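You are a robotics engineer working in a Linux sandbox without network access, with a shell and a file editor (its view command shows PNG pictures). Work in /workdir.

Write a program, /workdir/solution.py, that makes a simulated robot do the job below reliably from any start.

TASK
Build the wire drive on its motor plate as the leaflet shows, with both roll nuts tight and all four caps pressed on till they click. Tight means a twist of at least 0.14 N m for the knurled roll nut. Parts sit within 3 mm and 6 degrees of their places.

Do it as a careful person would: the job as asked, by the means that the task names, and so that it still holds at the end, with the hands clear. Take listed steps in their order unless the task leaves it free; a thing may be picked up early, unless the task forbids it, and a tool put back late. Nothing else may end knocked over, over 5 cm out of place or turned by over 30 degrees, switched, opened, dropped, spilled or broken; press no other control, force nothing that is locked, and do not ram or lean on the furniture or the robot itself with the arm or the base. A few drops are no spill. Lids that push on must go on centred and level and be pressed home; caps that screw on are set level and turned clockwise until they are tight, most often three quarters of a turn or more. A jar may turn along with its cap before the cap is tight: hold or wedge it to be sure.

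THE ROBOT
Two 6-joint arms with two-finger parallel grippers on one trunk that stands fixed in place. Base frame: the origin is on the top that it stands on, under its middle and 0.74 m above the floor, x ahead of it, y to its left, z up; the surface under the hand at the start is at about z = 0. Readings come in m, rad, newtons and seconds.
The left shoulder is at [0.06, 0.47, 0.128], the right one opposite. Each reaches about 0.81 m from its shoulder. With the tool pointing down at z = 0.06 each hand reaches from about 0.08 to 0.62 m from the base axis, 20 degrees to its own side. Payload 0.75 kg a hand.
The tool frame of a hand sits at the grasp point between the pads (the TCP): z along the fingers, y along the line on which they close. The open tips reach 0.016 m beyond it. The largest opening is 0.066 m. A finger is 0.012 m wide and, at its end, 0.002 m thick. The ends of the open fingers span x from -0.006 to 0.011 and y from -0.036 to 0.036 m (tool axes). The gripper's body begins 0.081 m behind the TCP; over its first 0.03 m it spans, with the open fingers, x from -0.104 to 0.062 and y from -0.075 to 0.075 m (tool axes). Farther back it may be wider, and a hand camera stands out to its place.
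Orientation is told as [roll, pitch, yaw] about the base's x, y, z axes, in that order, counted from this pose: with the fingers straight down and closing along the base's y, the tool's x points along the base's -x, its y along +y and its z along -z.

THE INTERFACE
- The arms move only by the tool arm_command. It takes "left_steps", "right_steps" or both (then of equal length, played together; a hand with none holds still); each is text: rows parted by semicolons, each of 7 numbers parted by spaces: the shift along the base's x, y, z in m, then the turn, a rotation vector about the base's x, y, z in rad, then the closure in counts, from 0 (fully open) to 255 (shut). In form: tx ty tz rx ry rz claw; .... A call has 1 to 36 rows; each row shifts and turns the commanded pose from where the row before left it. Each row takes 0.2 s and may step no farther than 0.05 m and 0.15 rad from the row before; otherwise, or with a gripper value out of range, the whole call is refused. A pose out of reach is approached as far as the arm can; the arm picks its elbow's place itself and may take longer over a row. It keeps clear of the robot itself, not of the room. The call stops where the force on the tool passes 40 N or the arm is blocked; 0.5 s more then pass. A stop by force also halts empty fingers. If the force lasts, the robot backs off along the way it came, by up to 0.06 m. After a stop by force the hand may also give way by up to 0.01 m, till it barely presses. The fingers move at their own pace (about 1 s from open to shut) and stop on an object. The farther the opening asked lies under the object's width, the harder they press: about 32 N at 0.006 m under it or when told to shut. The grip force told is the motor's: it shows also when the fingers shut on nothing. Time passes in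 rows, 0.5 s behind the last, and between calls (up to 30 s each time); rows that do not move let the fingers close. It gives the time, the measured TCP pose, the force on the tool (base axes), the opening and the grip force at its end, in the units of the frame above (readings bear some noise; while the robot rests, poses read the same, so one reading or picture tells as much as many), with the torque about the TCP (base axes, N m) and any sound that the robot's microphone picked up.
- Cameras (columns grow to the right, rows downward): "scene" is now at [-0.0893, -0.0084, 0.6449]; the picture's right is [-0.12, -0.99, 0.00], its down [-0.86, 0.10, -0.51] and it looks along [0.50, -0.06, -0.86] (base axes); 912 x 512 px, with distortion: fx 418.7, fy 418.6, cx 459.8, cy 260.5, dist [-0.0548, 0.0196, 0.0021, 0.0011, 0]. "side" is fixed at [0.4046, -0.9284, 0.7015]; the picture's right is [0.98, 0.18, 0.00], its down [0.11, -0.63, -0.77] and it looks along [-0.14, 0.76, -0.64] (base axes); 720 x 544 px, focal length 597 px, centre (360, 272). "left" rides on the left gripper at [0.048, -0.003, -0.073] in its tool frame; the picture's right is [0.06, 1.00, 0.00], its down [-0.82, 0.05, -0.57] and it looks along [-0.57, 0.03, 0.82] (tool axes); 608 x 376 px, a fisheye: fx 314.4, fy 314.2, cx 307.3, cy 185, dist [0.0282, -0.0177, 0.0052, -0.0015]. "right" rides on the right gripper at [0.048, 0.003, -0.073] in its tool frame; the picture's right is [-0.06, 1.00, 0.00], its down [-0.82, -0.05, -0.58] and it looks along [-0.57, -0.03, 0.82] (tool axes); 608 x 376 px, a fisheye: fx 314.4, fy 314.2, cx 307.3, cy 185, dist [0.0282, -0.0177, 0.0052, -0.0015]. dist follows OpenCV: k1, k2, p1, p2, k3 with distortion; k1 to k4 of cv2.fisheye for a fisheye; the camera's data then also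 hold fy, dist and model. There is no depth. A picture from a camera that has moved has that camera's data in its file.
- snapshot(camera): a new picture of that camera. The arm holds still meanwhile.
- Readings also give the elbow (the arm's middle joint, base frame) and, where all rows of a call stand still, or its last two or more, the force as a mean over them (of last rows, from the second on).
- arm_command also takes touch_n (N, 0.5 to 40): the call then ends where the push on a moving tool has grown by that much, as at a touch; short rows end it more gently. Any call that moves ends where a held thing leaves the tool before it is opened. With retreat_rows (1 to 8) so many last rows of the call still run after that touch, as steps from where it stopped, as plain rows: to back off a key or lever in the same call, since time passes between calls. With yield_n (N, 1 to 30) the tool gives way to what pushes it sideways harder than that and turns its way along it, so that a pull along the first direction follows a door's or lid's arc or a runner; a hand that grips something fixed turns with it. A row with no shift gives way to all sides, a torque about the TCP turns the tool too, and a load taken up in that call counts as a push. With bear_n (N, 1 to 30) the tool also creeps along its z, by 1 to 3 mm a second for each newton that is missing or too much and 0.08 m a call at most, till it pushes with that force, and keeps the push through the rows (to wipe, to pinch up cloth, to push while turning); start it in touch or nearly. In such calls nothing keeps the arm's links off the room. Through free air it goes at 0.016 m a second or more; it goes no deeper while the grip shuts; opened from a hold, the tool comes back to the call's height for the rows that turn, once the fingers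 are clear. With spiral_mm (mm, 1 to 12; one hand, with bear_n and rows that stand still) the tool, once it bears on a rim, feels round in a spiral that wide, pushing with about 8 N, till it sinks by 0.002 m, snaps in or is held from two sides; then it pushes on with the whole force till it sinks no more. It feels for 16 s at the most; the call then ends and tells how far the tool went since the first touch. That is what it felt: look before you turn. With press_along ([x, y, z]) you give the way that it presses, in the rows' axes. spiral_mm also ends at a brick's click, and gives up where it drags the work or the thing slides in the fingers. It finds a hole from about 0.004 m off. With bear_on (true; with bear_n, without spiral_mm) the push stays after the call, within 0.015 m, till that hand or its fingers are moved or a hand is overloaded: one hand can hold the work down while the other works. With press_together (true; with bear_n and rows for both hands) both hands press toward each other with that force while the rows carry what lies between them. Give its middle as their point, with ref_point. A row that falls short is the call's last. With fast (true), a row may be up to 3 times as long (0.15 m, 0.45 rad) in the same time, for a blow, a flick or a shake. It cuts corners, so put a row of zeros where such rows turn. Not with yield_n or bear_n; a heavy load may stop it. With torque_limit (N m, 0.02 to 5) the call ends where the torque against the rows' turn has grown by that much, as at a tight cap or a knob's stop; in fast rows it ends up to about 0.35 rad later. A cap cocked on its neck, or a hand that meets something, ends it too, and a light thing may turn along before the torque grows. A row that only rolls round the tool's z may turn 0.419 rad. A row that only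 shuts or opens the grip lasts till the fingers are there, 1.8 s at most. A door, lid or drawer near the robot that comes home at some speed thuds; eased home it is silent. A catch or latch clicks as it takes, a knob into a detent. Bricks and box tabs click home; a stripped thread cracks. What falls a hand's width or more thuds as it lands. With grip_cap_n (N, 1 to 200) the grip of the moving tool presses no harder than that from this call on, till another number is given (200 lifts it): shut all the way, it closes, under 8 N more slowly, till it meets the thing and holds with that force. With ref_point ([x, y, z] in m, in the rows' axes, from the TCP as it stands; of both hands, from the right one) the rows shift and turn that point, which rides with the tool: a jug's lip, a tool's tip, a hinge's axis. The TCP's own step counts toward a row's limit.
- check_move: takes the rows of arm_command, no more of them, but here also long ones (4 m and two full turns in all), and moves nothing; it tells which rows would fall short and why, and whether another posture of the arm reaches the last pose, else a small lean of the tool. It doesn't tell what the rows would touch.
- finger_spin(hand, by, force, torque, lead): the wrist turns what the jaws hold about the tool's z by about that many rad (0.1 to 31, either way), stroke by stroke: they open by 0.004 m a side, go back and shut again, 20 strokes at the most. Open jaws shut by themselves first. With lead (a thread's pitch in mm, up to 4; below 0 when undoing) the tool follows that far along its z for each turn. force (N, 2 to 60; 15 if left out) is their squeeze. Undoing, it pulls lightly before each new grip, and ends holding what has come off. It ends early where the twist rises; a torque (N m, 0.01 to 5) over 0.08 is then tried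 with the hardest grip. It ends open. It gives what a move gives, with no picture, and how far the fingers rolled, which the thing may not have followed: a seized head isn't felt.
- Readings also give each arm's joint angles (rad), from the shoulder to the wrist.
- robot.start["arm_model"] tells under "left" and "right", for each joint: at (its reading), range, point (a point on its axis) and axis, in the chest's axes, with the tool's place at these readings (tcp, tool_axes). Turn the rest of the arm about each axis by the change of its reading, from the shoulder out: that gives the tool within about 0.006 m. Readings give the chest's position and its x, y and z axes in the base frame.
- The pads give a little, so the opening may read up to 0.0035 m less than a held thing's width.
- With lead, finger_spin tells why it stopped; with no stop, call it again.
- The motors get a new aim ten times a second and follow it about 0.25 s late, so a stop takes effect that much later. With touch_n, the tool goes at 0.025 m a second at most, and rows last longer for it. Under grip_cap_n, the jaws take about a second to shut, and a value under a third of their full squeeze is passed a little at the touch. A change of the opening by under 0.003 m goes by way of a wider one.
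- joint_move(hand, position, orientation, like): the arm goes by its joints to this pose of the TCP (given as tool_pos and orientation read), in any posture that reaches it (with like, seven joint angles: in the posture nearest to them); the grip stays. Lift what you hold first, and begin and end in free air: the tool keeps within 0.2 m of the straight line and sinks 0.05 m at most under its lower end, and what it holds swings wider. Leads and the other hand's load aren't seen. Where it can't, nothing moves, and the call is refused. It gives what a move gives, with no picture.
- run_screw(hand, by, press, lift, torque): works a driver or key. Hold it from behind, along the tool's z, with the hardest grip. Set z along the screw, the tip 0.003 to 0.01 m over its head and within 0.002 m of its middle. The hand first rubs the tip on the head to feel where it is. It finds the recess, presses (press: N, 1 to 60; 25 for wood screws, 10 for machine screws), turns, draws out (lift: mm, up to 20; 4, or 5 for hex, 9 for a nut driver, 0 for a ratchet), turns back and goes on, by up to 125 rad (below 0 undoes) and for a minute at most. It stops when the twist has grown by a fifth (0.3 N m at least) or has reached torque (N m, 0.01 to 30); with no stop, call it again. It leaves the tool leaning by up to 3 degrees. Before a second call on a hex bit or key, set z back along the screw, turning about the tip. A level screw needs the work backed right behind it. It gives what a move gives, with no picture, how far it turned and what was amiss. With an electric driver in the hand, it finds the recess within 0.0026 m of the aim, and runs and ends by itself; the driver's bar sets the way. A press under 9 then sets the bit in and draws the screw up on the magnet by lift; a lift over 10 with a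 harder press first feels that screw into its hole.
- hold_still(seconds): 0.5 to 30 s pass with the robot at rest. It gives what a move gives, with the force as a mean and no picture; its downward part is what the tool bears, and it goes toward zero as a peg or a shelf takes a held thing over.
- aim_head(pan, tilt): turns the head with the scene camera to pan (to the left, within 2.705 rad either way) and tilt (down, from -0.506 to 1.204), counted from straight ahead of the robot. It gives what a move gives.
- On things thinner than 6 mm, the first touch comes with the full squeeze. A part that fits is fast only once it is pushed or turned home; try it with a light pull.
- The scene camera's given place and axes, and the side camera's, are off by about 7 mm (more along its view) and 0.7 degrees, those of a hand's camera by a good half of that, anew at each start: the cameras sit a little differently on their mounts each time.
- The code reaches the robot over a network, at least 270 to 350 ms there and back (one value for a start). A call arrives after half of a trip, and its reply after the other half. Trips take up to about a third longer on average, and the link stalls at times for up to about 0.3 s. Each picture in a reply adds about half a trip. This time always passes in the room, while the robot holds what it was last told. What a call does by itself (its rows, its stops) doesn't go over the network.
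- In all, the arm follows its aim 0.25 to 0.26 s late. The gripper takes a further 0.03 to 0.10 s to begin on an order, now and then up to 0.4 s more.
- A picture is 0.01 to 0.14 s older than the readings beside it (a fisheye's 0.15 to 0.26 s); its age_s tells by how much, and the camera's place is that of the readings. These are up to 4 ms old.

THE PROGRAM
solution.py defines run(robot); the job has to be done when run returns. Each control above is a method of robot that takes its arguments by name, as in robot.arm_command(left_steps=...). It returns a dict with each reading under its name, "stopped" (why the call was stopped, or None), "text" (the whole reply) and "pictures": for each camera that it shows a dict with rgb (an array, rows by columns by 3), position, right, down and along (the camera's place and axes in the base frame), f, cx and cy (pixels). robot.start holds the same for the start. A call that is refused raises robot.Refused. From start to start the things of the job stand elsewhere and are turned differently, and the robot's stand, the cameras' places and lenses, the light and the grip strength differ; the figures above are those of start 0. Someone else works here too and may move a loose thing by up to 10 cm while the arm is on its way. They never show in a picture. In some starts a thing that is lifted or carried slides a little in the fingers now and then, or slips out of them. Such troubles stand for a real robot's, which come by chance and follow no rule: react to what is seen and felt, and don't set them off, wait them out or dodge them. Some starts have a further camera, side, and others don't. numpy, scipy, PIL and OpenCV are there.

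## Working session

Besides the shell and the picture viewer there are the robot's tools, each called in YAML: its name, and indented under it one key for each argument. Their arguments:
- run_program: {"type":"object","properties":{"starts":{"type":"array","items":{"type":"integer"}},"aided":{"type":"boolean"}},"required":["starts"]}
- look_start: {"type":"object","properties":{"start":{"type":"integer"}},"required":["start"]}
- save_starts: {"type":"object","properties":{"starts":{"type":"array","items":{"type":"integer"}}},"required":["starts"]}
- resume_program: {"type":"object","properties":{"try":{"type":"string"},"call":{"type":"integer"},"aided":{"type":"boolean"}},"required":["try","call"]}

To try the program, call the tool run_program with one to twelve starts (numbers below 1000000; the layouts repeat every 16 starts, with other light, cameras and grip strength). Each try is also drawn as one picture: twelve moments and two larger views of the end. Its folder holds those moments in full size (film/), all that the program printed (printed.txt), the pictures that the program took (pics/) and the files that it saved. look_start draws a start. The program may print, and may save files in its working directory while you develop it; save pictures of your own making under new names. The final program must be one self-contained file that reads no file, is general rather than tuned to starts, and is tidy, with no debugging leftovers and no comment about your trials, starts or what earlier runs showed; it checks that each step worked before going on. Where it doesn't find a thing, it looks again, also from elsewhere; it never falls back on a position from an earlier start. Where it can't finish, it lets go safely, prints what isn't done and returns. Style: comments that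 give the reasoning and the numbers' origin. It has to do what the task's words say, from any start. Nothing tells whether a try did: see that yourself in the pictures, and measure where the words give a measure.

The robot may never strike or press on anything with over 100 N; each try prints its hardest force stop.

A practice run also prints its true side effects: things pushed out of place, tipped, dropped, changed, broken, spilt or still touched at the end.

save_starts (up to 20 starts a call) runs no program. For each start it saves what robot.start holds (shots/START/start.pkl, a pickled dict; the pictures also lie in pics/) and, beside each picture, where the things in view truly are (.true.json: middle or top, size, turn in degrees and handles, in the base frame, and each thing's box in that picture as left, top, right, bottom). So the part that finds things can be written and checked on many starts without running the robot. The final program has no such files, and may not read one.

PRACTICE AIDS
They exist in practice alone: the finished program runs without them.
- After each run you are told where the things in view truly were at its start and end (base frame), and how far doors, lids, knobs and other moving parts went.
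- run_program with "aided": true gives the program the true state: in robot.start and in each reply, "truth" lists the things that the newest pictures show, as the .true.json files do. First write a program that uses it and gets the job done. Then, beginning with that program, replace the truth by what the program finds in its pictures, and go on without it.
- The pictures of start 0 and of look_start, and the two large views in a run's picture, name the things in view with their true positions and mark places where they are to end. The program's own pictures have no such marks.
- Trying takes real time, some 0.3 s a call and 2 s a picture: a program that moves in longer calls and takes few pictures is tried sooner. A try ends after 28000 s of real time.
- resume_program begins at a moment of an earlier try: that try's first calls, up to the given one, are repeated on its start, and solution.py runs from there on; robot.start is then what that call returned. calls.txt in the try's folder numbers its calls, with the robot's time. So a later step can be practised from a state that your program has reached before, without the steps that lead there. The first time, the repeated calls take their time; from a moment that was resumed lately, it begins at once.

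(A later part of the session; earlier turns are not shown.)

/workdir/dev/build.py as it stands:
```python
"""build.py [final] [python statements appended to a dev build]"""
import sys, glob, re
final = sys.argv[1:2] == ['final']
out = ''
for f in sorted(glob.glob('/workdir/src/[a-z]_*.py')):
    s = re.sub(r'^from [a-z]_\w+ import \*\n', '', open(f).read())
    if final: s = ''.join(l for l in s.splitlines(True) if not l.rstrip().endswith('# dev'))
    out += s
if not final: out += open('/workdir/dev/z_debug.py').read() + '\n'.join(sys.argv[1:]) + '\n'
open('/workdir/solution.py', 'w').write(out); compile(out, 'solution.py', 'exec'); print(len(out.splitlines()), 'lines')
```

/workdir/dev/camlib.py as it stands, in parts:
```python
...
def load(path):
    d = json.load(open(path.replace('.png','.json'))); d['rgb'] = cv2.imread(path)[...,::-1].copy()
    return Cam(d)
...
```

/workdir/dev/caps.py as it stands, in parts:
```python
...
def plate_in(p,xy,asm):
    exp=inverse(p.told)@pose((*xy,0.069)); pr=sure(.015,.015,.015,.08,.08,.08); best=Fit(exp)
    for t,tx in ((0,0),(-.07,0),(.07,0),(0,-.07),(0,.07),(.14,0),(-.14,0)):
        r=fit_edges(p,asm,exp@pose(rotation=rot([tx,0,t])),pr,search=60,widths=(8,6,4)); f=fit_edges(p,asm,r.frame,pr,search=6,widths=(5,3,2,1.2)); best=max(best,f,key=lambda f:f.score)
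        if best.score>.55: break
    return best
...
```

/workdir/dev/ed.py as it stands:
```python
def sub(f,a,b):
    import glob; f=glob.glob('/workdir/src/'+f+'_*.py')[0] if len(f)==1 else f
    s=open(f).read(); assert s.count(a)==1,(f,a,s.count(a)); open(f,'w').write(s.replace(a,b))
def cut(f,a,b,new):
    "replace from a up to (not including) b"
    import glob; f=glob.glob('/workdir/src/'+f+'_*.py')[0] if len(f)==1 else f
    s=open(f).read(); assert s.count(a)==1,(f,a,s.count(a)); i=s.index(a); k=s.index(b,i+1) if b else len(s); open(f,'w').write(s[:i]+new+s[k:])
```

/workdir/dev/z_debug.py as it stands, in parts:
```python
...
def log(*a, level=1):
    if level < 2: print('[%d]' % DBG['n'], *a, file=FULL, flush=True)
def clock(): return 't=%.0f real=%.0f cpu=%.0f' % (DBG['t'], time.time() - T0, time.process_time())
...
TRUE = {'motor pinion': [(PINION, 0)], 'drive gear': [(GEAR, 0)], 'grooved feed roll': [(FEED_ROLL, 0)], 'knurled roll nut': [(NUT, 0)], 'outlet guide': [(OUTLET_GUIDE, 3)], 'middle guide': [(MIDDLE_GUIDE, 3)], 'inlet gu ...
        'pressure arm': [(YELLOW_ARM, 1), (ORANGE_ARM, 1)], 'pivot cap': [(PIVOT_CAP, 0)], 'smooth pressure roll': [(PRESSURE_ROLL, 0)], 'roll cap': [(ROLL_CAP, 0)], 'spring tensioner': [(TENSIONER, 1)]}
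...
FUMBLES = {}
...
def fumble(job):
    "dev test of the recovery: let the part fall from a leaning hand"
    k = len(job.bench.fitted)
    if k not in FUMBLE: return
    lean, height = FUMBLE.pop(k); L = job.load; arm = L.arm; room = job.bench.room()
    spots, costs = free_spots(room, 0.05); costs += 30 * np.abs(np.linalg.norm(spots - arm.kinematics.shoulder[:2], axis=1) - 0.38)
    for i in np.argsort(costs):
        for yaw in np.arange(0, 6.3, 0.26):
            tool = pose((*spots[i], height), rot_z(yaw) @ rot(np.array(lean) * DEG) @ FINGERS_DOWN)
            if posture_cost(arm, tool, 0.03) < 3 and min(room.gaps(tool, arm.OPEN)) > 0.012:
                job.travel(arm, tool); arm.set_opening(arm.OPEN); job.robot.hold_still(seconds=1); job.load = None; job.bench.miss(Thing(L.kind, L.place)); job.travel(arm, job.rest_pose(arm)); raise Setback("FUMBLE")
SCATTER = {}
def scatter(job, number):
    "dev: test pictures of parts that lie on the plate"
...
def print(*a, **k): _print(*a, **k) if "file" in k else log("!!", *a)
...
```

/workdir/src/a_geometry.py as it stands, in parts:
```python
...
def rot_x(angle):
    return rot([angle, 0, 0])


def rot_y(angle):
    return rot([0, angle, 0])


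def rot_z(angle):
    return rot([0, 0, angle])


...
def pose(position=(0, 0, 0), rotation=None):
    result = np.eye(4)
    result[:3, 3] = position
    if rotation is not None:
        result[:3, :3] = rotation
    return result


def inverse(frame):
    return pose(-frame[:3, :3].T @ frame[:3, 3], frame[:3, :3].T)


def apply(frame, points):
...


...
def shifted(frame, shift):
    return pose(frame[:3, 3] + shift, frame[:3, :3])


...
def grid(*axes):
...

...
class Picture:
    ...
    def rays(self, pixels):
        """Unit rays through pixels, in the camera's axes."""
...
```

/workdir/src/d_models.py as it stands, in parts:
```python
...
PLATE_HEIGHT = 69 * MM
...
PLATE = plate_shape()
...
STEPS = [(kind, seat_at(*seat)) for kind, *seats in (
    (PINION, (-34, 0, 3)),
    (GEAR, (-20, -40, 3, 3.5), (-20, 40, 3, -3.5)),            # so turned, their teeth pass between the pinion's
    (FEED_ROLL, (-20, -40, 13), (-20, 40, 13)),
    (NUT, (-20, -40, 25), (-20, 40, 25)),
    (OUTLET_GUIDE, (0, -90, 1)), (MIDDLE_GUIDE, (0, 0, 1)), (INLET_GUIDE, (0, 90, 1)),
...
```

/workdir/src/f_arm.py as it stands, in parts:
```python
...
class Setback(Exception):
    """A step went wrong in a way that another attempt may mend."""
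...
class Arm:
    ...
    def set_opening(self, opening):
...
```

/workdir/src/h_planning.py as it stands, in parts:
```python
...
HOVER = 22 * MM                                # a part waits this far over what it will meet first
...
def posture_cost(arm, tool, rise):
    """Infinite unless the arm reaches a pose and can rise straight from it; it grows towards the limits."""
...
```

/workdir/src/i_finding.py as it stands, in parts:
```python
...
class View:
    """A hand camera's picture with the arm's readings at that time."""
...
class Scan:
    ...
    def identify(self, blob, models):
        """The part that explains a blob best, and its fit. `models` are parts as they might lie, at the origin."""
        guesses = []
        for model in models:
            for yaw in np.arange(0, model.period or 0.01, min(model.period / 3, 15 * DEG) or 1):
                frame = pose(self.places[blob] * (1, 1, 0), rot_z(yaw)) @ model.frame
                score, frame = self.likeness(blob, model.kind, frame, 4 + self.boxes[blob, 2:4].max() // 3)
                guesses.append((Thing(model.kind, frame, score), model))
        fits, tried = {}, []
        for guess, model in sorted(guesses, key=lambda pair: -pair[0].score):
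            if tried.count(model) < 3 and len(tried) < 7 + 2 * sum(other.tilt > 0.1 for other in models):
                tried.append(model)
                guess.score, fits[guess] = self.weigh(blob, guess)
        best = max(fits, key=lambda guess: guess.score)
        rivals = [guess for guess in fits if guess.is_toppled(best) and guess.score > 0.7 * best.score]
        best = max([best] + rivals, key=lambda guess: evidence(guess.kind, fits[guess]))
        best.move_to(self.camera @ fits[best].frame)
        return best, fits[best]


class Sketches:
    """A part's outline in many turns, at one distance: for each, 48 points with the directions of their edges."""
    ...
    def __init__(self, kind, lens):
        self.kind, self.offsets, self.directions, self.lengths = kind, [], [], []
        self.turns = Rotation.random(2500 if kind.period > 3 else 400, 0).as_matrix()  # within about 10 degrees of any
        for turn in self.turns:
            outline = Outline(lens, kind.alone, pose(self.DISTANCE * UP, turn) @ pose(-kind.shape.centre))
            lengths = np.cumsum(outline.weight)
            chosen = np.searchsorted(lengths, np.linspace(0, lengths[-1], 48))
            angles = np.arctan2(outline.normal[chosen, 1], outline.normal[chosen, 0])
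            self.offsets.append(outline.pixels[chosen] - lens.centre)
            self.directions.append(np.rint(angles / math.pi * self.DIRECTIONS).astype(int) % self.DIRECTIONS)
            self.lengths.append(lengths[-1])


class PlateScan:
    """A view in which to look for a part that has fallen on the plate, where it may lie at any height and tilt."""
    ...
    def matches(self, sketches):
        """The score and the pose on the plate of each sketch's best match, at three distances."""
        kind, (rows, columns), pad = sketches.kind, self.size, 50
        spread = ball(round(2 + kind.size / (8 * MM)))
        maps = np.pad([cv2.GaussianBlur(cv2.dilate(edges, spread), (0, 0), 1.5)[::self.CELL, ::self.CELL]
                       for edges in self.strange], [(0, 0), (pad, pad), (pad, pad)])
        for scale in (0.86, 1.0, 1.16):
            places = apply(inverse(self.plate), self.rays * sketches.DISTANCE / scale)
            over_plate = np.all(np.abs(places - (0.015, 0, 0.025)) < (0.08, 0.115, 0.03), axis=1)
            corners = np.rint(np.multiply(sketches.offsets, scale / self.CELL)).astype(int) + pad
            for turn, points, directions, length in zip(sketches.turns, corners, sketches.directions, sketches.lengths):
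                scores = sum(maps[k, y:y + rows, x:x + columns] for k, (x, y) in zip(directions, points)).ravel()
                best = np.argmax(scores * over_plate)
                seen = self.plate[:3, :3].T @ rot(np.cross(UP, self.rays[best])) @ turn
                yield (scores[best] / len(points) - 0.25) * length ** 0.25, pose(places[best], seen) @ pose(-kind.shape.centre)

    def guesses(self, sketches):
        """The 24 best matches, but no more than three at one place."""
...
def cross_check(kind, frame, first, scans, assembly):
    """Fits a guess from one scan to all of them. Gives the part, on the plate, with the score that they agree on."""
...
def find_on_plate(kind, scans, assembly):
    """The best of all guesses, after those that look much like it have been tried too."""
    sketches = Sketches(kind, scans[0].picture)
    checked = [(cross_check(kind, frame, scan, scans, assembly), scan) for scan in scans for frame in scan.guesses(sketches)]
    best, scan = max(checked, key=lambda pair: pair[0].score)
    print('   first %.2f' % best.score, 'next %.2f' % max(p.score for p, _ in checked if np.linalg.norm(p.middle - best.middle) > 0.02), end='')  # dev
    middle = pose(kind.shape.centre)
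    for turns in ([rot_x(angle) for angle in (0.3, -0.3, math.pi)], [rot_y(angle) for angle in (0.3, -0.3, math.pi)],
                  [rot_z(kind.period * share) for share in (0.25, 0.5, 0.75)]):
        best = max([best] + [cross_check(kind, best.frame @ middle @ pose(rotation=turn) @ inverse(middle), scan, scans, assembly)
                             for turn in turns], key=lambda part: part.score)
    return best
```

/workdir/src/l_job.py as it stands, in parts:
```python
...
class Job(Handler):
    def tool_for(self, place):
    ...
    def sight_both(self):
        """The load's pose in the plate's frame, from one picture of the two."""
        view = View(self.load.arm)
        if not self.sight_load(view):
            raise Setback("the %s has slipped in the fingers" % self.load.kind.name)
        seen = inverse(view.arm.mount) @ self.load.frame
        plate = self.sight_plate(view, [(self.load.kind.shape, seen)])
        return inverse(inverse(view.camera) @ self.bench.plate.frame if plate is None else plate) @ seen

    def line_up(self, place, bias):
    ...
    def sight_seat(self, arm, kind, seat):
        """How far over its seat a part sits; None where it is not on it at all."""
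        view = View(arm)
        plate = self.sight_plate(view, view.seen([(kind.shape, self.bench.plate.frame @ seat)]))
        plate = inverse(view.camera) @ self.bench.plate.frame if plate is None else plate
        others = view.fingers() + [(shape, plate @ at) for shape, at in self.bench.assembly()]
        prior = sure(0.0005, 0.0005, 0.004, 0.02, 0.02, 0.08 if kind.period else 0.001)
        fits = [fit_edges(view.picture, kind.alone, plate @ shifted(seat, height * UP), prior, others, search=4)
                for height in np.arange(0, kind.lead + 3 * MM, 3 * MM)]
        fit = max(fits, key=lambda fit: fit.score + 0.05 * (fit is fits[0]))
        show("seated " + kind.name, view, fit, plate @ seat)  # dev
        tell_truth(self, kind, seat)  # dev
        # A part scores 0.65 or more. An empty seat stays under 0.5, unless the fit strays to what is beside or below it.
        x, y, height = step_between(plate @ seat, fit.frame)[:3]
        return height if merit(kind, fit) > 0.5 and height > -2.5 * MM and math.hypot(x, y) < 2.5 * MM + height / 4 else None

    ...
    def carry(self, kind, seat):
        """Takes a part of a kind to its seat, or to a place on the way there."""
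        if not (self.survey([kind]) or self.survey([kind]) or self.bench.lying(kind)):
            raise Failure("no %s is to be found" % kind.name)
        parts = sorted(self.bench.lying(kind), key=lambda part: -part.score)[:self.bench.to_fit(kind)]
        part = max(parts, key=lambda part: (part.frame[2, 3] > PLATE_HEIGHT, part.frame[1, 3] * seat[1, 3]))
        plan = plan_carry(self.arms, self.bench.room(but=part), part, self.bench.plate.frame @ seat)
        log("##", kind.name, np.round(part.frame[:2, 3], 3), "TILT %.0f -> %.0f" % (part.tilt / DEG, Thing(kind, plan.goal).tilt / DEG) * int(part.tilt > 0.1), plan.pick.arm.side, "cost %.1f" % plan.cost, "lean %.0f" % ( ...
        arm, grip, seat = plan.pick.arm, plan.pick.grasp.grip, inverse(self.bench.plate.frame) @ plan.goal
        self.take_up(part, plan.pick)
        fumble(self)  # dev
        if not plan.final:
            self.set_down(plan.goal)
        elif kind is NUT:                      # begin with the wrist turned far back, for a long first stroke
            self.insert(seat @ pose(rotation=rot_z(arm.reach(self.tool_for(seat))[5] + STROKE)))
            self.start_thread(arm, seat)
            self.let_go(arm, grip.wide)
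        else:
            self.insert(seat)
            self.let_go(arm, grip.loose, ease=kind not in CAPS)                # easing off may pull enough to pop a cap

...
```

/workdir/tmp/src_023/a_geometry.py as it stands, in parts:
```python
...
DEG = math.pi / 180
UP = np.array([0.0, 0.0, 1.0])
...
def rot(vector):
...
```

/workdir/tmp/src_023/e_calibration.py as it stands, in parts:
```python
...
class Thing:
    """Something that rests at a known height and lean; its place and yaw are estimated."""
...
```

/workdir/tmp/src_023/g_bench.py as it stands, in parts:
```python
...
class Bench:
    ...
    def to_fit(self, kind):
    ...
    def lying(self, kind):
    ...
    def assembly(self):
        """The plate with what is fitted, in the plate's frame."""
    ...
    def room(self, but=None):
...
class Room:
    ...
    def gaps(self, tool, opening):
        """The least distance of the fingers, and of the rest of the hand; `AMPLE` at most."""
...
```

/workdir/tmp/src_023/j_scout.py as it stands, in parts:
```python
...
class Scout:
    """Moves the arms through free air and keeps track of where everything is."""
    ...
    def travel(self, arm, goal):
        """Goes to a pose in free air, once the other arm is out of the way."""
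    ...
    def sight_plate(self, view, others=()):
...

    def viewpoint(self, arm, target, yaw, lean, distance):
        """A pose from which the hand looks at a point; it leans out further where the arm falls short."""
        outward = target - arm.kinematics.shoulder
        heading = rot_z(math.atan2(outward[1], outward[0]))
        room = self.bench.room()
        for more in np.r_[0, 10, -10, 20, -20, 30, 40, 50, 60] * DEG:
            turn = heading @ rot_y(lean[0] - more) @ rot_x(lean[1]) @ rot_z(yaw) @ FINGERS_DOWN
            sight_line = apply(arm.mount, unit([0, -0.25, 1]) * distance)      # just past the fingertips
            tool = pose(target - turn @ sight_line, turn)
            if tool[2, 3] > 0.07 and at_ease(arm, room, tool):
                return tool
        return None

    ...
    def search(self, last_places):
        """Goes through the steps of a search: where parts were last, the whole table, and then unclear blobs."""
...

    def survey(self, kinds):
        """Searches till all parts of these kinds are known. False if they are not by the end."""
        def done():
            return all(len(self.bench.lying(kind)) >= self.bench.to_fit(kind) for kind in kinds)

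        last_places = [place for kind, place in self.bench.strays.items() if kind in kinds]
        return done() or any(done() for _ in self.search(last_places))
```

```bash
cd /workdir && grep -n "class Thing" -A48 src/*.py | cut -d- -f3- | head -70; cat src/f_arm.py
```

```text
src/e_calibration.py:9:class Thing:
    """Something that rests at a known height and lean; its place and yaw are estimated."""

    def __init__(self, kind, frame, score=1.0):
        self.kind, self.frame, self.score = kind, frame, score

    @property
    def middle(self):
        return apply(self.frame, self.kind.shape.centre)

    @property
    def tilt(self):
        return angle_between(self.frame[2, :3], UP)

    @property
    def period(self):
        return self.kind.period if math.sin(self.tilt) < 0.1 else 2 * math.pi

    def is_toppled(self, other):
        """Whether it is the same kind of part as another, but lies on another side."""
        return self.kind is other.kind and angle_between(self.frame[2, :3], other.frame[2, :3]) > 0.1

    def move_to(self, frame):
        """Takes the place and yaw of a fitted pose, but not its height and lean."""
        turn = frame[:3, :3] @ self.frame[:3, :3].T
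        self.frame = pose((*frame[:2, 3], self.frame[2, 3]), rot_z(yaw_of(turn)) @ self.frame[:3, :3])


class Calibration:
    # An arm's errors, in mrad and mm: its six joints, its camera's shift and turn, its base's shift and lean.
    PRIOR = np.array([20, 15, 15, 60, 25, 50] + [4, 4, 4, 5, 5, 5] + [2, 2, 2, 6, 6]) * 1e-3
    ENCODER = 0.9e-3                           # rad: steps of 1.5 mrad and a little backlash

    def __init__(self, arms):
        self.arms = list(arms)
        self.sightings = []

    @staticmethod
    def slopes(arm, angles, frame):
        """How a pose seems to step (in its own axes) in the hand camera as each of the arm's errors grows."""
        links = arm.base @ arm.kinematics.links(angles + arm.errors[:6])
        camera = links[-1] @ arm.mount
        frame = links[-1] if frame is None else frame
        none = np.zeros((3, 3))
        axes = np.vstack([links[range(6), :3, Kinematics.AXES], none, camera[:3, :3].T, none, np.eye(3)[:2]])
        shifts = np.cross(axes, frame[:3, 3] - np.vstack([links[:6, :3, 3], [camera[:3, 3]] * 6, [links[0, :3, 3]] * 5]))
        shifts[6:9], shifts[12:15] = camera[:3, :3].T, np.eye(3)
        return -np.vstack([(shifts @ frame[:3, :3]).T, (axes @ frame[:3, :3]).T]), inverse(camera) @ frame

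from e_calibration import *


# ----------------------------------------------------------------------------------------------
# One arm
# ----------------------------------------------------------------------------------------------

class Setback(Exception):
    """A step went wrong in a way that another attempt may mend."""


class Failure(Exception):
    """The job can't go on."""


def persevere(attempts, action, *arguments):
    """Tries an action till it ends without a setback."""
    for _ in range(attempts):
        try:
            return action(*arguments)
        except Setback as setback:
            print("Setback:", setback)
    raise Failure("%d attempts in a row went wrong" % attempts)


class Arm:
    """Moves an arm by true poses, making up for the errors of its readings and for its soft, sticky joints."""

    OPEN = 66 * MM
    STIFFNESS = np.array([43, 265, 227, 78, 37, 10.4])     # N m / rad of the servos

    def __init__(self, robot, side):
        self.robot, self.side = robot, side
        self.kinematics = Kinematics(robot.start, side)
        self.errors, self.doubt = 0 * Calibration.PRIOR, np.diag(Calibration.PRIOR ** 2)
        self.clicks = 0                        # caps heard to snap on, less those heard to pop off
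        self.take(robot.start)
        self.lens = Picture(robot.start["pictures"][side])
        self.told_mount = inverse(self.tool) @ self.lens.told
        self.opening = self.OPEN               # as commanded; `width` is what is read
        self.aim = None                        # the joint angles that the servos are told, where known
        self.shunned = []                      # poses at which something has gone wrong

    def take(self, reply):
        self.readings = reply[self.side + "_joint angles"]
        self.angles = self.kinematics.from_readings(self.readings)
        self.width = reply[self.side + "_gripper_width"]
        self.force = np.array(reply[self.side + "_wrist_force"], float)  # dev
        self.moment = np.array(reply[self.side + "_moment"], float)
        heard = " ".join(re.findall(r"heard: (.*)", reply.get("text", "")))
        self.clicks += heard.count("snap") - heard.count("pop")
        return reply

    def accept(self, reply):
        """Takes a move's readings. A stop is a setback, and leaves the aim unknown."""
        self.take(reply)
        if reply["stopped"] or "out of reach" in reply["text"]:
            self.aim = None
            raise Setback("the %s arm stopped: %s" % (self.side, reply["stopped"] or "out of reach"))

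    @property
    def mount(self):
        return nudged(self.told_mount, self.errors[6:12])

    @property
    def base(self):
        shoulder = self.kinematics.shoulder
        return pose(shoulder + self.errors[12:15], rot([*self.errors[15:], 0])) @ pose(-shoulder)

    @property
    def tool(self):
        return self.tool_at(self.angles)

    @property
    def twist(self):
        """The wrist's clockwise torque: the mean of what its servo's lag and its motor's reading tell."""
        return (self.STIFFNESS[5] * (self.aim - self.angles)[5] + self.moment[2]) / 2

    def tool_at(self, angles):
        return self.base @ self.kinematics.tool(angles + self.errors[:6])

    def angles_for(self, tool, margin=0.03):
        """What the joints read at a true pose; None where the arm can't get there."""
        angles = self.kinematics.solve(inverse(self.base) @ tool)
        if angles is None:
            return None
        angles = wrap(angles - self.errors[:6])
        # The robot won't straighten the elbow to under 0.15 rad, and a straight wrist would spin the forearm.
        bent = min(angles[2], angles[4]) > 0.2 + margin
        return angles if bent and self.kinematics.within_limits(angles, margin) else None

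    def reach(self, tool):
        angles = self.angles_for(tool, 0.0)
        if angles is None:
            raise Setback("out of the %s arm's reach" % self.side)
        return angles

    def too_close(self, angles):
        """How far the TCP is inside the margin that the robot keeps from the arm's turret (check_move's, and 6 mm)."""
        x, y, z = self.kinematics.tool(angles)[:3, 3] - self.kinematics.shoulder * (1, 1, 0)
        return max(0.0, np.interp(z, [0.01, 0.035], [0.11, 0.142]) - math.hypot(x, y))

    def above(self, tool, rise):
        """A pose so much higher, and further out if the turret is in the way."""
        tool = shifted(tool, rise * UP)
        angles, outward = self.angles_for(tool), unit((tool[:3, 3] - self.kinematics.shoulder) * (1, 1, 0))
        return tool if angles is None else shifted(tool, self.too_close(angles) * outward)

    def lag(self, angles, sense):
        """Reading minus aim at rest: the sag under the arm's weight, less the friction's play (both measured)."""
        links = self.kinematics.links(angles)
        outward = np.array([math.cos(angles[0]), math.sin(angles[0]), 0])
        elbow, wrist, tip = ((links[i][:3, 3] - links[0][:3, 3]) @ outward for i in (2, 4, 6))
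        sag = np.array([0, 37 * wrist, 28 * (wrist - elbow), 0, 150 * (tip - wrist), 0])
        play = np.array([3.5, 1.5 + 25 * wrist, 7.5, 4, 5, 2.7])
        return (sag - sense * play) * 1e-3

    def aims_along(self, path, pushes=0.0):
        """The aims that take the joints through `path`, while the tool pushes down by so many newtons."""
        aims, settled, sense = [], self.angles.copy(), np.zeros(6)
        for angles, push in zip(path, np.broadcast_to(pushes, len(path))):
            turning = np.abs(angles - settled) > 0.0007        # half a step of the encoders
            sense[turning] = np.sign(angles - settled)[turning]
            settled[turning] = angles[turning]
            strain = -push * self.kinematics.jacobian(angles + self.errors[:6])[2] / self.STIFFNESS
            if push:
                sense[1:3] = np.sign(strain[1:3])
            aims.append(settled - self.lag(settled, sense) + strain)
        return aims

    def rows(self, aims):
        """A row for each aim, and more where a step is too long."""
        rows, last = [], self.kinematics.tool(self.aim)
        claw = 255 * (1 - min(self.opening / self.OPEN, 1.0))
        for aim in aims:
            tool = self.kinematics.tool(aim)
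            step = np.r_[tool[:3, 3] - last[:3, 3], rotvec(tool[:3, :3] @ last[:3, :3].T)]
            count = 1 + int(max(np.linalg.norm(step[:3]) / 0.049, np.linalg.norm(step[3:]) / 0.149))
            rows += [" ".join("%.6f" % value for value in step / count) + " %.0f" % claw] * count
            last = tool
        return [{self.side + "_steps": "; ".join(rows[first:first + 36])} for first in range(0, len(rows), 36)]

    def send(self, aims):
        if self.aim is None:
            self.relax()
        calls, self.aim = self.rows(aims), aims[-1]
        for steps in calls:
            try:
                self.accept(self.robot.arm_command(**steps))
            except self.robot.Refused as refusal:
                self.aim = None
                raise Setback("the %s arm refused a move: %s" % (self.side, refusal)) from refusal

    def check(self, *way):
        """Asks the robot about the way through some poses: it keeps margins of its own from its body."""
        reply = self.robot.check_move(**self.rows(self.aims_along([self.reach(tool) for tool in way]))[0])
        if "short by" in reply["text"]:
            self.shunned += [way[-1]] * 3
            raise Setback("the %s arm would come too near the robot's body" % self.side)

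    def put(self, aim):
        """Sets an aim close by. Rows come to rest with a scatter of 1 mm, joint_move with a third of that."""
        tool = self.kinematics.tool(aim)
        turn = tool[:3, :3] @ FINGERS_DOWN
        orientation = [math.atan2(turn[2, 1], turn[2, 2]), -math.asin(turn[2, 0]), yaw_of(turn)]
        try:
            reply = self.robot.joint_move(hand=self.side, position=tool[:3, 3].tolist(), orientation=orientation,
                                          like=self.readings)
        except self.robot.Refused:
            log("joint_move refused", traceback.format_exc()[-200:])  # dev
            if self.aim is None:
                self.aim = self.angles
            self.send([aim])
        else:
            self.aim = aim
            self.accept(reply)

    def relax(self):
        """Aims at where the arm is, so that it neither moves nor presses."""
        self.put(self.aims_along([self.angles])[0])

    def follow(self, path):
        """Goes through joint angles in free air."""
        aims = self.aims_along(path)
        if len(aims) > 1:
            self.send(aims[:-1])
        self.put(aims[-1])
        if np.abs(self.angles - path[-1]).max() > 0.04:
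            raise Setback("the %s arm fell short" % self.side)

    def go(self, goal, pace=12 * MM):
        """Goes along the straight line to a pose."""
        start = self.tool
        step = step_between(start, goal)
        count = max(2, math.ceil(np.linalg.norm(step[:3]) / pace), math.ceil(np.linalg.norm(step[3:]) / 0.12))
        self.follow([self.reach(nudged(start, step * (i + 1) / count)) for i in range(count)])

    def rise(self, height):
        """Goes up by a height, or by as much of it as the arm reaches."""
        goals = (self.above(self.tool, share * height) for share in np.linspace(1, 0, 9))
        self.go(next((goal for goal in goals if self.angles_for(goal) is not None), self.tool))

    def comes_up(self):
        """Pulls upwards with 4 N at the most, and tells whether the hand has followed."""
        low = self.tool
        self.send(self.aims_along([self.reach(shifted(low, 5 * MM * UP))]))
        return (self.tool - low)[2, 3] > 2.5 * MM

    def come_down_to(self, goal):
        """Arrives from 5 mm above and a little aside, so that every joint has just turned the same way as ever.

        A joint at rest breaks loose with a jump of about 1 mm at the tool, so no finer trim is had without that.
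        """
        run_up = self.reach(self.above(goal, 5 * MM)) + (0.007, 0, 0, -0.014, 0, 0.014)
        run_up[1] = min(run_up[1], self.reach(goal)[1] - 0.006)        # far out, rising alone leaves the shoulder still
        for aim in self.aims_along([run_up, self.reach(goal)]):
            self.put(aim - (0, 0.0015, 0, 0, -0.0025, 0))      # so far the shoulder and wrist coast after a short step
        DBG['servo'].append(dict(side=self.side, n=DBG['n'], want=self.reach(goal), run_up=run_up, q=self.angles))  # dev

    def lower(self, goal, overtravel):
        """Goes on down after `come_down_to` till the tool trails its aim by `overtravel`, which presses 0.85 N a mm.

        Each joint's lag is left as it is. Gives the height over the pose `goal` at which the tool has stopped.
        """
        meant = height = (self.tool - goal)[2, 3]
        trace = [meant]  # dev
        while height - meant < overtravel and meant > -overtravel - 3 * MM:
            depth = min(4 * MM, overtravel + 1.5 * MM - (height - meant))
            clicks = self.clicks
            self.put(self.aim + self.reach(shifted(self.tool, -depth * UP)) - self.angles)
            meant, height = meant - depth, (self.tool - goal)[2, 3]
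            trace.append(height)  # dev
            if self.clicks > clicks:
                break
        log("  lower", np.round(np.array(trace) * 1000, 1), self.force)  # dev
        return height

    def wriggle(self):
        """Turns the tool to and fro about the upright through its fingertips, while it goes on pressing."""
        aim, step = self.aim, self.reach(spun(self.tool, apply(self.tool, FINGERTIP), 0.1)) - self.angles
        for share in (1, -1, 0):
            self.put(aim + share * step)

    def set_opening(self, opening):
        if self.aim is None:
            self.relax()
        self.opening = opening
        self.send([self.aim])
```

```bash
cd /workdir && cat dev/t_c2.py dev/t_c6.py dev/t_c7.py; cat src/e_calibration.py | sed -n 30,100p
```

```text
from t_c1 import *
import time
def prep(i):
    f='/workdir/tmp/case%d.pkl'%i; c=cases()[i]; j=state(c['run'],100+c['i']); V=[view(c['run'],n,j) for n,_,_ in c['views']]
    if not os.path.exists(f):
        P=[j.sight_plate(v) for v in V]; pickle.dump([inverse(v.camera)@j.bench.plate.frame if p is None else p for v,p in zip(V,P)],open(f,'wb'))
    return c,j,V,pickle.load(open(f,'rb'))
def looks(kind,pic):
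    f='/workdir/tmp/looks%d.pkl'%KINDS.index(kind)
    if not os.path.exists(f): pickle.dump(Sketches(kind,pic),open(f,'wb'))
    return pickle.load(open(f,'rb'))
if __name__=='__main__':
  for i in map(int,sys.argv[1:]):
    c,j,V,P=prep(i); t=case_truth(c,j); t0=time.time(); L=looks(c['kind'],V[0].picture); t1=time.time(); o=[]
    for k in (3,4,5,6,7,8):
        G=PlateView(V[k],P[k],j.bench).guesses(c['kind'],*L,0.18); cam=inverse(P[k])[:3,3]
        d=[angle_between(unit(apply(g[1],c['kind'].shape.centre)-cam),unit(t[0]-cam))*180 for g in G]
        r=[n for n,x in enumerate(d) if x<7]; o.append('%s(%.2f)'%(r[0] if r else '-',G[0][0]))
    print(i,c['kind'].name,np.round(t[0]*1000),*o,'%.0f %.0fs'%(t1-t0,time.time()-t1),flush=True)
from t_c2 import *
rows=[]
for i in map(int,sys.argv[1:]):
    c,j,V,P=prep(i); kind=c['kind']; F,sc=pickle.load(open('/workdir/tmp/res%d.pkl'%i,'rb')); t=[]
    for v,p in zip(V,P):
        fit=fit_edges(v.picture,kind.alone,p@F,sure(*[0.3*MM]*3,*[0.01]*3),v.fingers()+[(s,p@a) for s,a in j.bench.assembly()],widths=(1.5,))
        t.append((fit.count,label(crop(v,apply(v.camera@p@F,kind.shape.centre),kind.shape.radius*1.5,250,fit),'%d: %.2f %d'%(i,fit.score,fit.count))))
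    rows.append(np.hstack([im for _,im in sorted(t,key=lambda a:-a[0])[:6]]))
cv2.imwrite('/workdir/tmp/mon.png',np.vstack(rows))
from t_c2 import *
c,j,V,P=prep(3)
for v,p in list(zip(V,P))[::2]:
    t=[t for t in truth(c['run'],v.n) if t['name']=='drive gear' and t['centre'][2]>0.05]
    print([(t['centre'],t['yaw']) for t in t],np.round(step_between(inverse(v.camera)@j.bench.plate.frame,p)*1e3,1))
for i in (0,2,3,4,6,7,8,9,10,11,12,13,15,16,17,18,21,22,24,26,27,28,31,33):
    c=cases()[i]; j=state(c['run'],100+c['i']); R=pickle.load(open('/workdir/tmp/res%d.pkl'%i,'rb')); F=R[0] if isinstance(R,tuple) else R[0][3]
    part=Thing(c['kind'],j.bench.plate.frame@F); seat=[s for k,s in STEPS[len(j.bench.fitted):] if k is part.kind][0]
    try: p=plan_carry(j.arms,j.bench.room(),part,j.bench.plate.frame@seat); o='pick %.1f least %.1f lean %.0f -> tilt %.0f final %s'%(p.pick.cost,p.pick.least*1e3,lean_of(part.frame@p.pick.grasp.frame)/DEG,Thing(part.kind,p.goal).tilt/DEG,p.final)
    except Setback as e: o=str(e)
    print(i,part.kind.name,'t%.0f'%(part.tilt/DEG),o,flush=True)

    def move_to(self, frame):
        """Takes the place and yaw of a fitted pose, but not its height and lean."""
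        turn = frame[:3, :3] @ self.frame[:3, :3].T
        self.frame = pose((*frame[:2, 3], self.frame[2, 3]), rot_z(yaw_of(turn)) @ self.frame[:3, :3])


class Calibration:
    # An arm's errors, in mrad and mm: its six joints, its camera's shift and turn, its base's shift and lean.
    PRIOR = np.array([20, 15, 15, 60, 25, 50] + [4, 4, 4, 5, 5, 5] + [2, 2, 2, 6, 6]) * 1e-3
    ENCODER = 0.9e-3                           # rad: steps of 1.5 mrad and a little backlash

    def __init__(self, arms):
        self.arms = list(arms)
        self.sightings = []

    @staticmethod
    def slopes(arm, angles, frame):
        """How a pose seems to step (in its own axes) in the hand camera as each of the arm's errors grows."""
        links = arm.base @ arm.kinematics.links(angles + arm.errors[:6])
        camera = links[-1] @ arm.mount
        frame = links[-1] if frame is None else frame
        none = np.zeros((3, 3))
        axes = np.vstack([links[range(6), :3, Kinematics.AXES], none, camera[:3, :3].T, none, np.eye(3)[:2]])
        shifts = np.cross(axes, frame[:3, 3] - np.vstack([links[:6, :3, 3], [camera[:3, 3]] * 6, [links[0, :3, 3]] * 5]))
        shifts[6:9], shifts[12:15] = camera[:3, :3].T, np.eye(3)
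        return -np.vstack([(shifts @ frame[:3, :3]).T, (axes @ frame[:3, :3]).T]), inverse(camera) @ frame

    def add(self, arm, angles, thing, fit, size):
        """Takes in a fit of a thing that is about 2 `size` across; `thing` is None for the arm's own fingers."""
        by_joint = np.zeros((6, 6)) if thing is None else self.slopes(arm, angles, thing.frame)[0][:, :6]
        information = fit.tempered(size, by_joint @ by_joint.T * self.ENCODER ** 2)
        # A second look from the same place has the same errors, so it takes the place of the first.
        self.sightings = [old for old in self.sightings if old[2] is not thing or np.abs(old[1] - angles).max() > 0.03]
        self.sightings.append((arm, angles, thing, fit.frame, information))
        self.solve()

    def solve(self, rounds=3):
        things = list(dict.fromkeys(thing for _, _, thing, _, _ in self.sightings if thing is not None))
        size = len(self.PRIOR)
        first = size * len(self.arms)
        for number in range(rounds):
            weights = np.r_[np.tile(self.PRIOR ** -2.0, len(self.arms)), np.tile([1.0, 1.0, 10.0], len(things))]
            normal = np.diag(weights)
            pull = -weights * np.r_[np.concatenate([arm.errors for arm in self.arms]), np.zeros(3 * len(things))]
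            for age, (arm, angles, thing, seen, information) in enumerate(self.sightings[::-1]):
                slopes, expected = self.slopes(arm, angles, None if thing is None else thing.frame)
                columns = size * self.arms.index(arm) + np.arange(size)
                if thing is None:
                    slopes[:, :6] = slopes[:, 12:] = 0
                else:
                    axes = thing.frame[:3, :3]
                    slopes = np.c_[slopes, np.r_[axes[0], 0, 0, 0], np.r_[axes[1], 0, 0, 0], np.r_[0, 0, 0, axes[2]]]
                    columns = np.r_[columns, first + 3 * things.index(thing) + np.arange(3)]
                gap = step_between(expected, seen)
                # A sighting that disagrees with the rest fades; the newest gets one round to make its case.
                weight = 1.0 if number == age == 0 else 1 / (1 + gap @ information @ gap / 20)
                # The model is good to 1 mm only, so what was just seen, where the arm works now, counts the most.
                weighted = slopes.T @ information * weight * (0.2 + 0.8 * math.exp(-age / 5))
                normal[np.ix_(columns, columns)] += weighted @ slopes
                pull[columns] += weighted @ gap
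            covariance = np.linalg.inv(normal)
            change = covariance @ pull
            for i, arm in enumerate(self.arms):
                own = slice(size * i, size * (i + 1))
                arm.errors, arm.doubt = arm.errors + change[own], covariance[own, own]
            for thing, (x, y, yaw) in zip(things, change[first:].reshape(-1, 3)):
                thing.frame = pose(thing.frame[:3, 3] + (x, y, 0), rot_z(yaw) @ thing.frame[:3, :3])
```

```bash
cd /workdir/dev && cat > /tmp/e1.py <<'EOF'
from ed import *
sub('i','''        self.turns = Rotation.random(2500 if kind.period > 3 else 400, 0).as_matrix()  # within about 10 degrees of any
''','''        self.turns = Rotation.random(2500 if kind.period > 3 else 400, 0).as_matrix()  # one within 10 degrees of any
''')
sub('i','''                seen = self.plate[:3, :3].T @ rot(np.cross(UP, self.rays[best])) @ turn
                yield (scores[best] / len(points) - 0.25) * length ** 0.25, pose(places[best], seen) @ pose(-kind.shape.centre)
''','''                middle = pose(places[best], self.plate[:3, :3].T @ rot(np.cross(UP, self.rays[best])) @ turn)
                # Clutter matches a quarter of any outline, and the shorter that is, the likelier more of it.
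                yield (scores[best] / len(points) - 0.25) * length ** 0.25, middle @ pose(-kind.shape.centre)
''')
cut('i','''    checked = [(cross_check(kind, frame, scan, scans, assembly), scan)''','''    return best''','''    best, scan = max(((cross_check(kind, frame, scan, scans, assembly), scan)
                      for scan in scans for frame in scan.guesses(sketches)), key=lambda pair: pair[0].score)
    log('   first %.2f' % best.score)  # dev
    middle = pose(kind.shape.centre)
    for turns in ([rot_x(angle) for angle in (0.3, -0.3, math.pi)], [rot_y(angle) for angle in (0.3, -0.3, math.pi)],
                  [rot_z(kind.period * share) for share in (0.25, 0.5, 0.75)]):
        frames = [best.frame @ middle @ pose(rotation=turn) @ inverse(middle) for turn in turns]
        best = max([best] + [cross_check(kind, frame, scan, scans, assembly) for frame in frames],
                   key=lambda part: part.score)
''')
EOF
cat ed.py; tail -22 ../src/i_finding.py | head -5
```

```text
def sub(f,a,b):
    import glob; f=glob.glob('/workdir/src/'+f+'_*.py')[0] if len(f)==1 else f
    s=open(f).read(); assert s.count(a)==1,(f,a,s.count(a)); open(f,'w').write(s.replace(a,b))
def cut(f,a,b,new):
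    "replace from a up to (not including) b"
    import glob; f=glob.glob('/workdir/src/'+f+'_*.py')[0] if len(f)==1 else f
    s=open(f).read(); assert s.count(a)==1,(f,a,s.count(a)); i=s.index(a); k=s.index(b,i+1) if b else len(s); open(f,'w').write(s[:i]+new+s[k:])
        fit = scan.fit(kind, frame, information, scan.fingers, search=8)
        if merit(kind, fit) > 0.45:
            frame, information = fit.frame, information + fit.tempered(kind.size) / 10
    fits = [scan.fit(kind, frame, sure(*[0.3 * MM] * 3, *[0.01] * 3), scan.others, widths=(1.5,)) for scan in scans]
    # The 100 count against poses that show few edges. A real part touches what it lies on, to within 1 mm.
```

```bash
cd /workdir/dev && cat >> /tmp/e1.py <<'EOF'
cut('j','''    def survey(self, kinds):''','','''    def search_plate(self, kind):
        """Looks for a part that has fallen on the plate, from four sides at each of three places along it."""
        plate, scans = self.bench.plate, []
        arm = min(self.arms, key=lambda arm: np.linalg.norm(arm.kinematics.shoulder - plate.frame[:3, 3]))
        arm.opening = arm.OPEN
        for yaw, y in grid(np.array([-2.3, -0.8, 0.8, 2.3]) + self.random.uniform(-0.3, 0.3), [-0.07, 0, 0.07]):
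            tool = self.viewpoint(arm, apply(plate.frame, (0.015, y, 0.015)), yaw, (0, 0), Sketches.DISTANCE)
            if tool is not None:
                self.travel(arm, tool)
                view = View(arm)
                scans.append(PlateScan(view, self.plate_in(view), self.bench))
        if scans:
            part = find_on_plate(kind, scans, self.bench.assembly())
            log("ON PLATE", kind.name, "%.2f" % part.score, np.round(apply(plate.frame, part.middle), 3), "tilt %.0f" % (part.tilt / DEG), len(scans), [(t['centre'], t['tilt']) for t in DBG['last'] if kind in dict(TRUE.get(t['name'], []))], clock())  # dev
            if part.score > 0.3:               # what is not there stays under that, and a part mostly has twice as much
                self.bench.loose.append(Thing(kind, plate.frame @ part.frame, part.score))

    def survey(self, kinds):
        """Searches till all parts of these kinds are known. False if they are not by the end."""
        def missing():
            return [kind for kind in kinds if len(self.bench.lying(kind)) < self.bench.to_fit(kind)]

        last_places = [place for kind, place in self.bench.strays.items() if kind in kinds]
        if missing() and all(missing() for _ in self.search(last_places)):
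            for kind in missing():
                if kind in self.bench.strays:
                    self.search_plate(kind)
        return not missing()
''')
sub('j','''    def viewpoint(self, arm''','''    def plate_in(self, view, others=()):
        """The plate's pose in a view: as seen, or else as the calibration has it."""
        seen = self.sight_plate(view, others)
        return inverse(view.camera) @ self.bench.plate.frame if seen is None else seen

    def viewpoint(self, arm''')
sub('l','''        plate = self.sight_plate(view, [(self.load.kind.shape, seen)])
        return inverse(inverse(view.camera) @ self.bench.plate.frame if plate is None else plate) @ seen
''','''        return inverse(self.plate_in(view, [(self.load.kind.shape, seen)])) @ seen
''')
sub('l','''        plate = self.sight_plate(view, view.seen([(kind.shape, self.bench.plate.frame @ seat)]))
        plate = inverse(view.camera) @ self.bench.plate.frame if plate is None else plate
''','''        plate = self.plate_in(view, view.seen([(kind.shape, self.bench.plate.frame @ seat)]))
''')
sub('l','(part.frame[2, 3] > PLATE_HEIGHT,','(part.middle[2] > PLATE_HEIGHT,')
sub('/workdir/dev/z_debug.py','''    if k not in FUMBLE: return
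''','''    if k not in FUMBLE: return
    if FUMBLE[k] == 'plate':
        FUMBLE.pop(k); L = job.load; arm = L.arm; rng = np.random.default_rng(k + int(1000 * abs(job.bench.plate.frame[1, 3])))
        a = rng.uniform(0, 6.28); seat = shifted(STEPS[k][1], rng.uniform(0.004, 0.025) * np.array([math.cos(a), math.sin(a), 0]) + (L.kind.lead + HOVER) * UP)
        for yaw in rng.permutation(np.arange(0, 6.3, 0.26)):
            tool = job.tool_for(seat @ pose(rotation=rot_z(yaw)))
            if posture_cost(arm, tool, 0.0) < 4 and min(job.bench.room().gaps(tool, arm.OPEN)) > 0.004:
                job.travel(arm, tool); arm.set_opening(arm.OPEN); job.robot.hold_still(seconds=1); raise Setback("FUMBLE over plate")
        return
''')
EOF
PYTHONPATH=. python3 /tmp/e1.py && cd .. && python3 dev/build.py final && python3 dev/lint.py; python3 - <<'EOF'
F={}
plans={64:(0,5,12),65:(1,7,14),66:(3,8,16),67:(4,9,18),68:(2,10,13),69:(6,11,15),70:(3,17,19),71:(0,8,12),72:(1,9,16),73:(5,10,18),74:(4,7,14),75:(6,11,13)}
print({s:{k:'plate' for k in v} for s,v in plans.items()})
EOF
```

```text
2482 lines
unused ['run']
self.? []
long []
{64: {0: 'plate', 5: 'plate', 12: 'plate'}, 65: {1: 'plate', 7: 'plate', 14: 'plate'}, 66: {3: 'plate', 8: 'plate', 16: 'plate'}, 67: {4: 'plate', 9: 'plate', 18: 'plate'}, 68: {2: 'plate', 10: 'plate', 13: 'plate'}, 69: {6: 'plate', 11: 'plate', 15: 'plate'}, 70: {3: 'plate', 17: 'plate', 19: 'plate'}, 71: {0: 'plate', 8: 'plate', 12: 'plate'}, 72: {1: 'plate', 9: 'plate', 16: 'plate'}, 73: {5: 'plate', 10: 'plate', 18: 'plate'}, 74: {4: 'plate', 7: 'plate', 14: 'plate'}, 75: {6: 'plate', 11: 'plate', 13: 'plate'}}
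```

```bash
cd /workdir && python3 dev/build.py "FUMBLES={64: {0: 'plate', 5: 'plate', 12: 'plate'}, 65: {1: 'plate', 7: 'plate', 14: 'plate'}, 66: {3: 'plate', 8: 'plate', 16: 'plate'}, 67: {4: 'plate', 9: 'plate', 18: 'plate'}, 68: {2: 'plate', 10: 'plate', 13: 'plate'}, 69: {6: 'plate', 11: 'plate', 15: 'plate'}, 70: {3: 'plate', 17: 'plate', 19: 'plate'}, 71: {0: 'plate', 8: 'plate', 12: 'plate'}, 72: {1: 'plate', 9: 'plate', 16: 'plate'}, 73: {5: 'plate', 10: 'plate', 18: 'plate'}, 74: {4: 'plate', 7: 'plate', 14: 'plate'}, 75: {6: 'plate', 11: 'plate', 13: 'plate'}}"
```

```text
2657 lines
```

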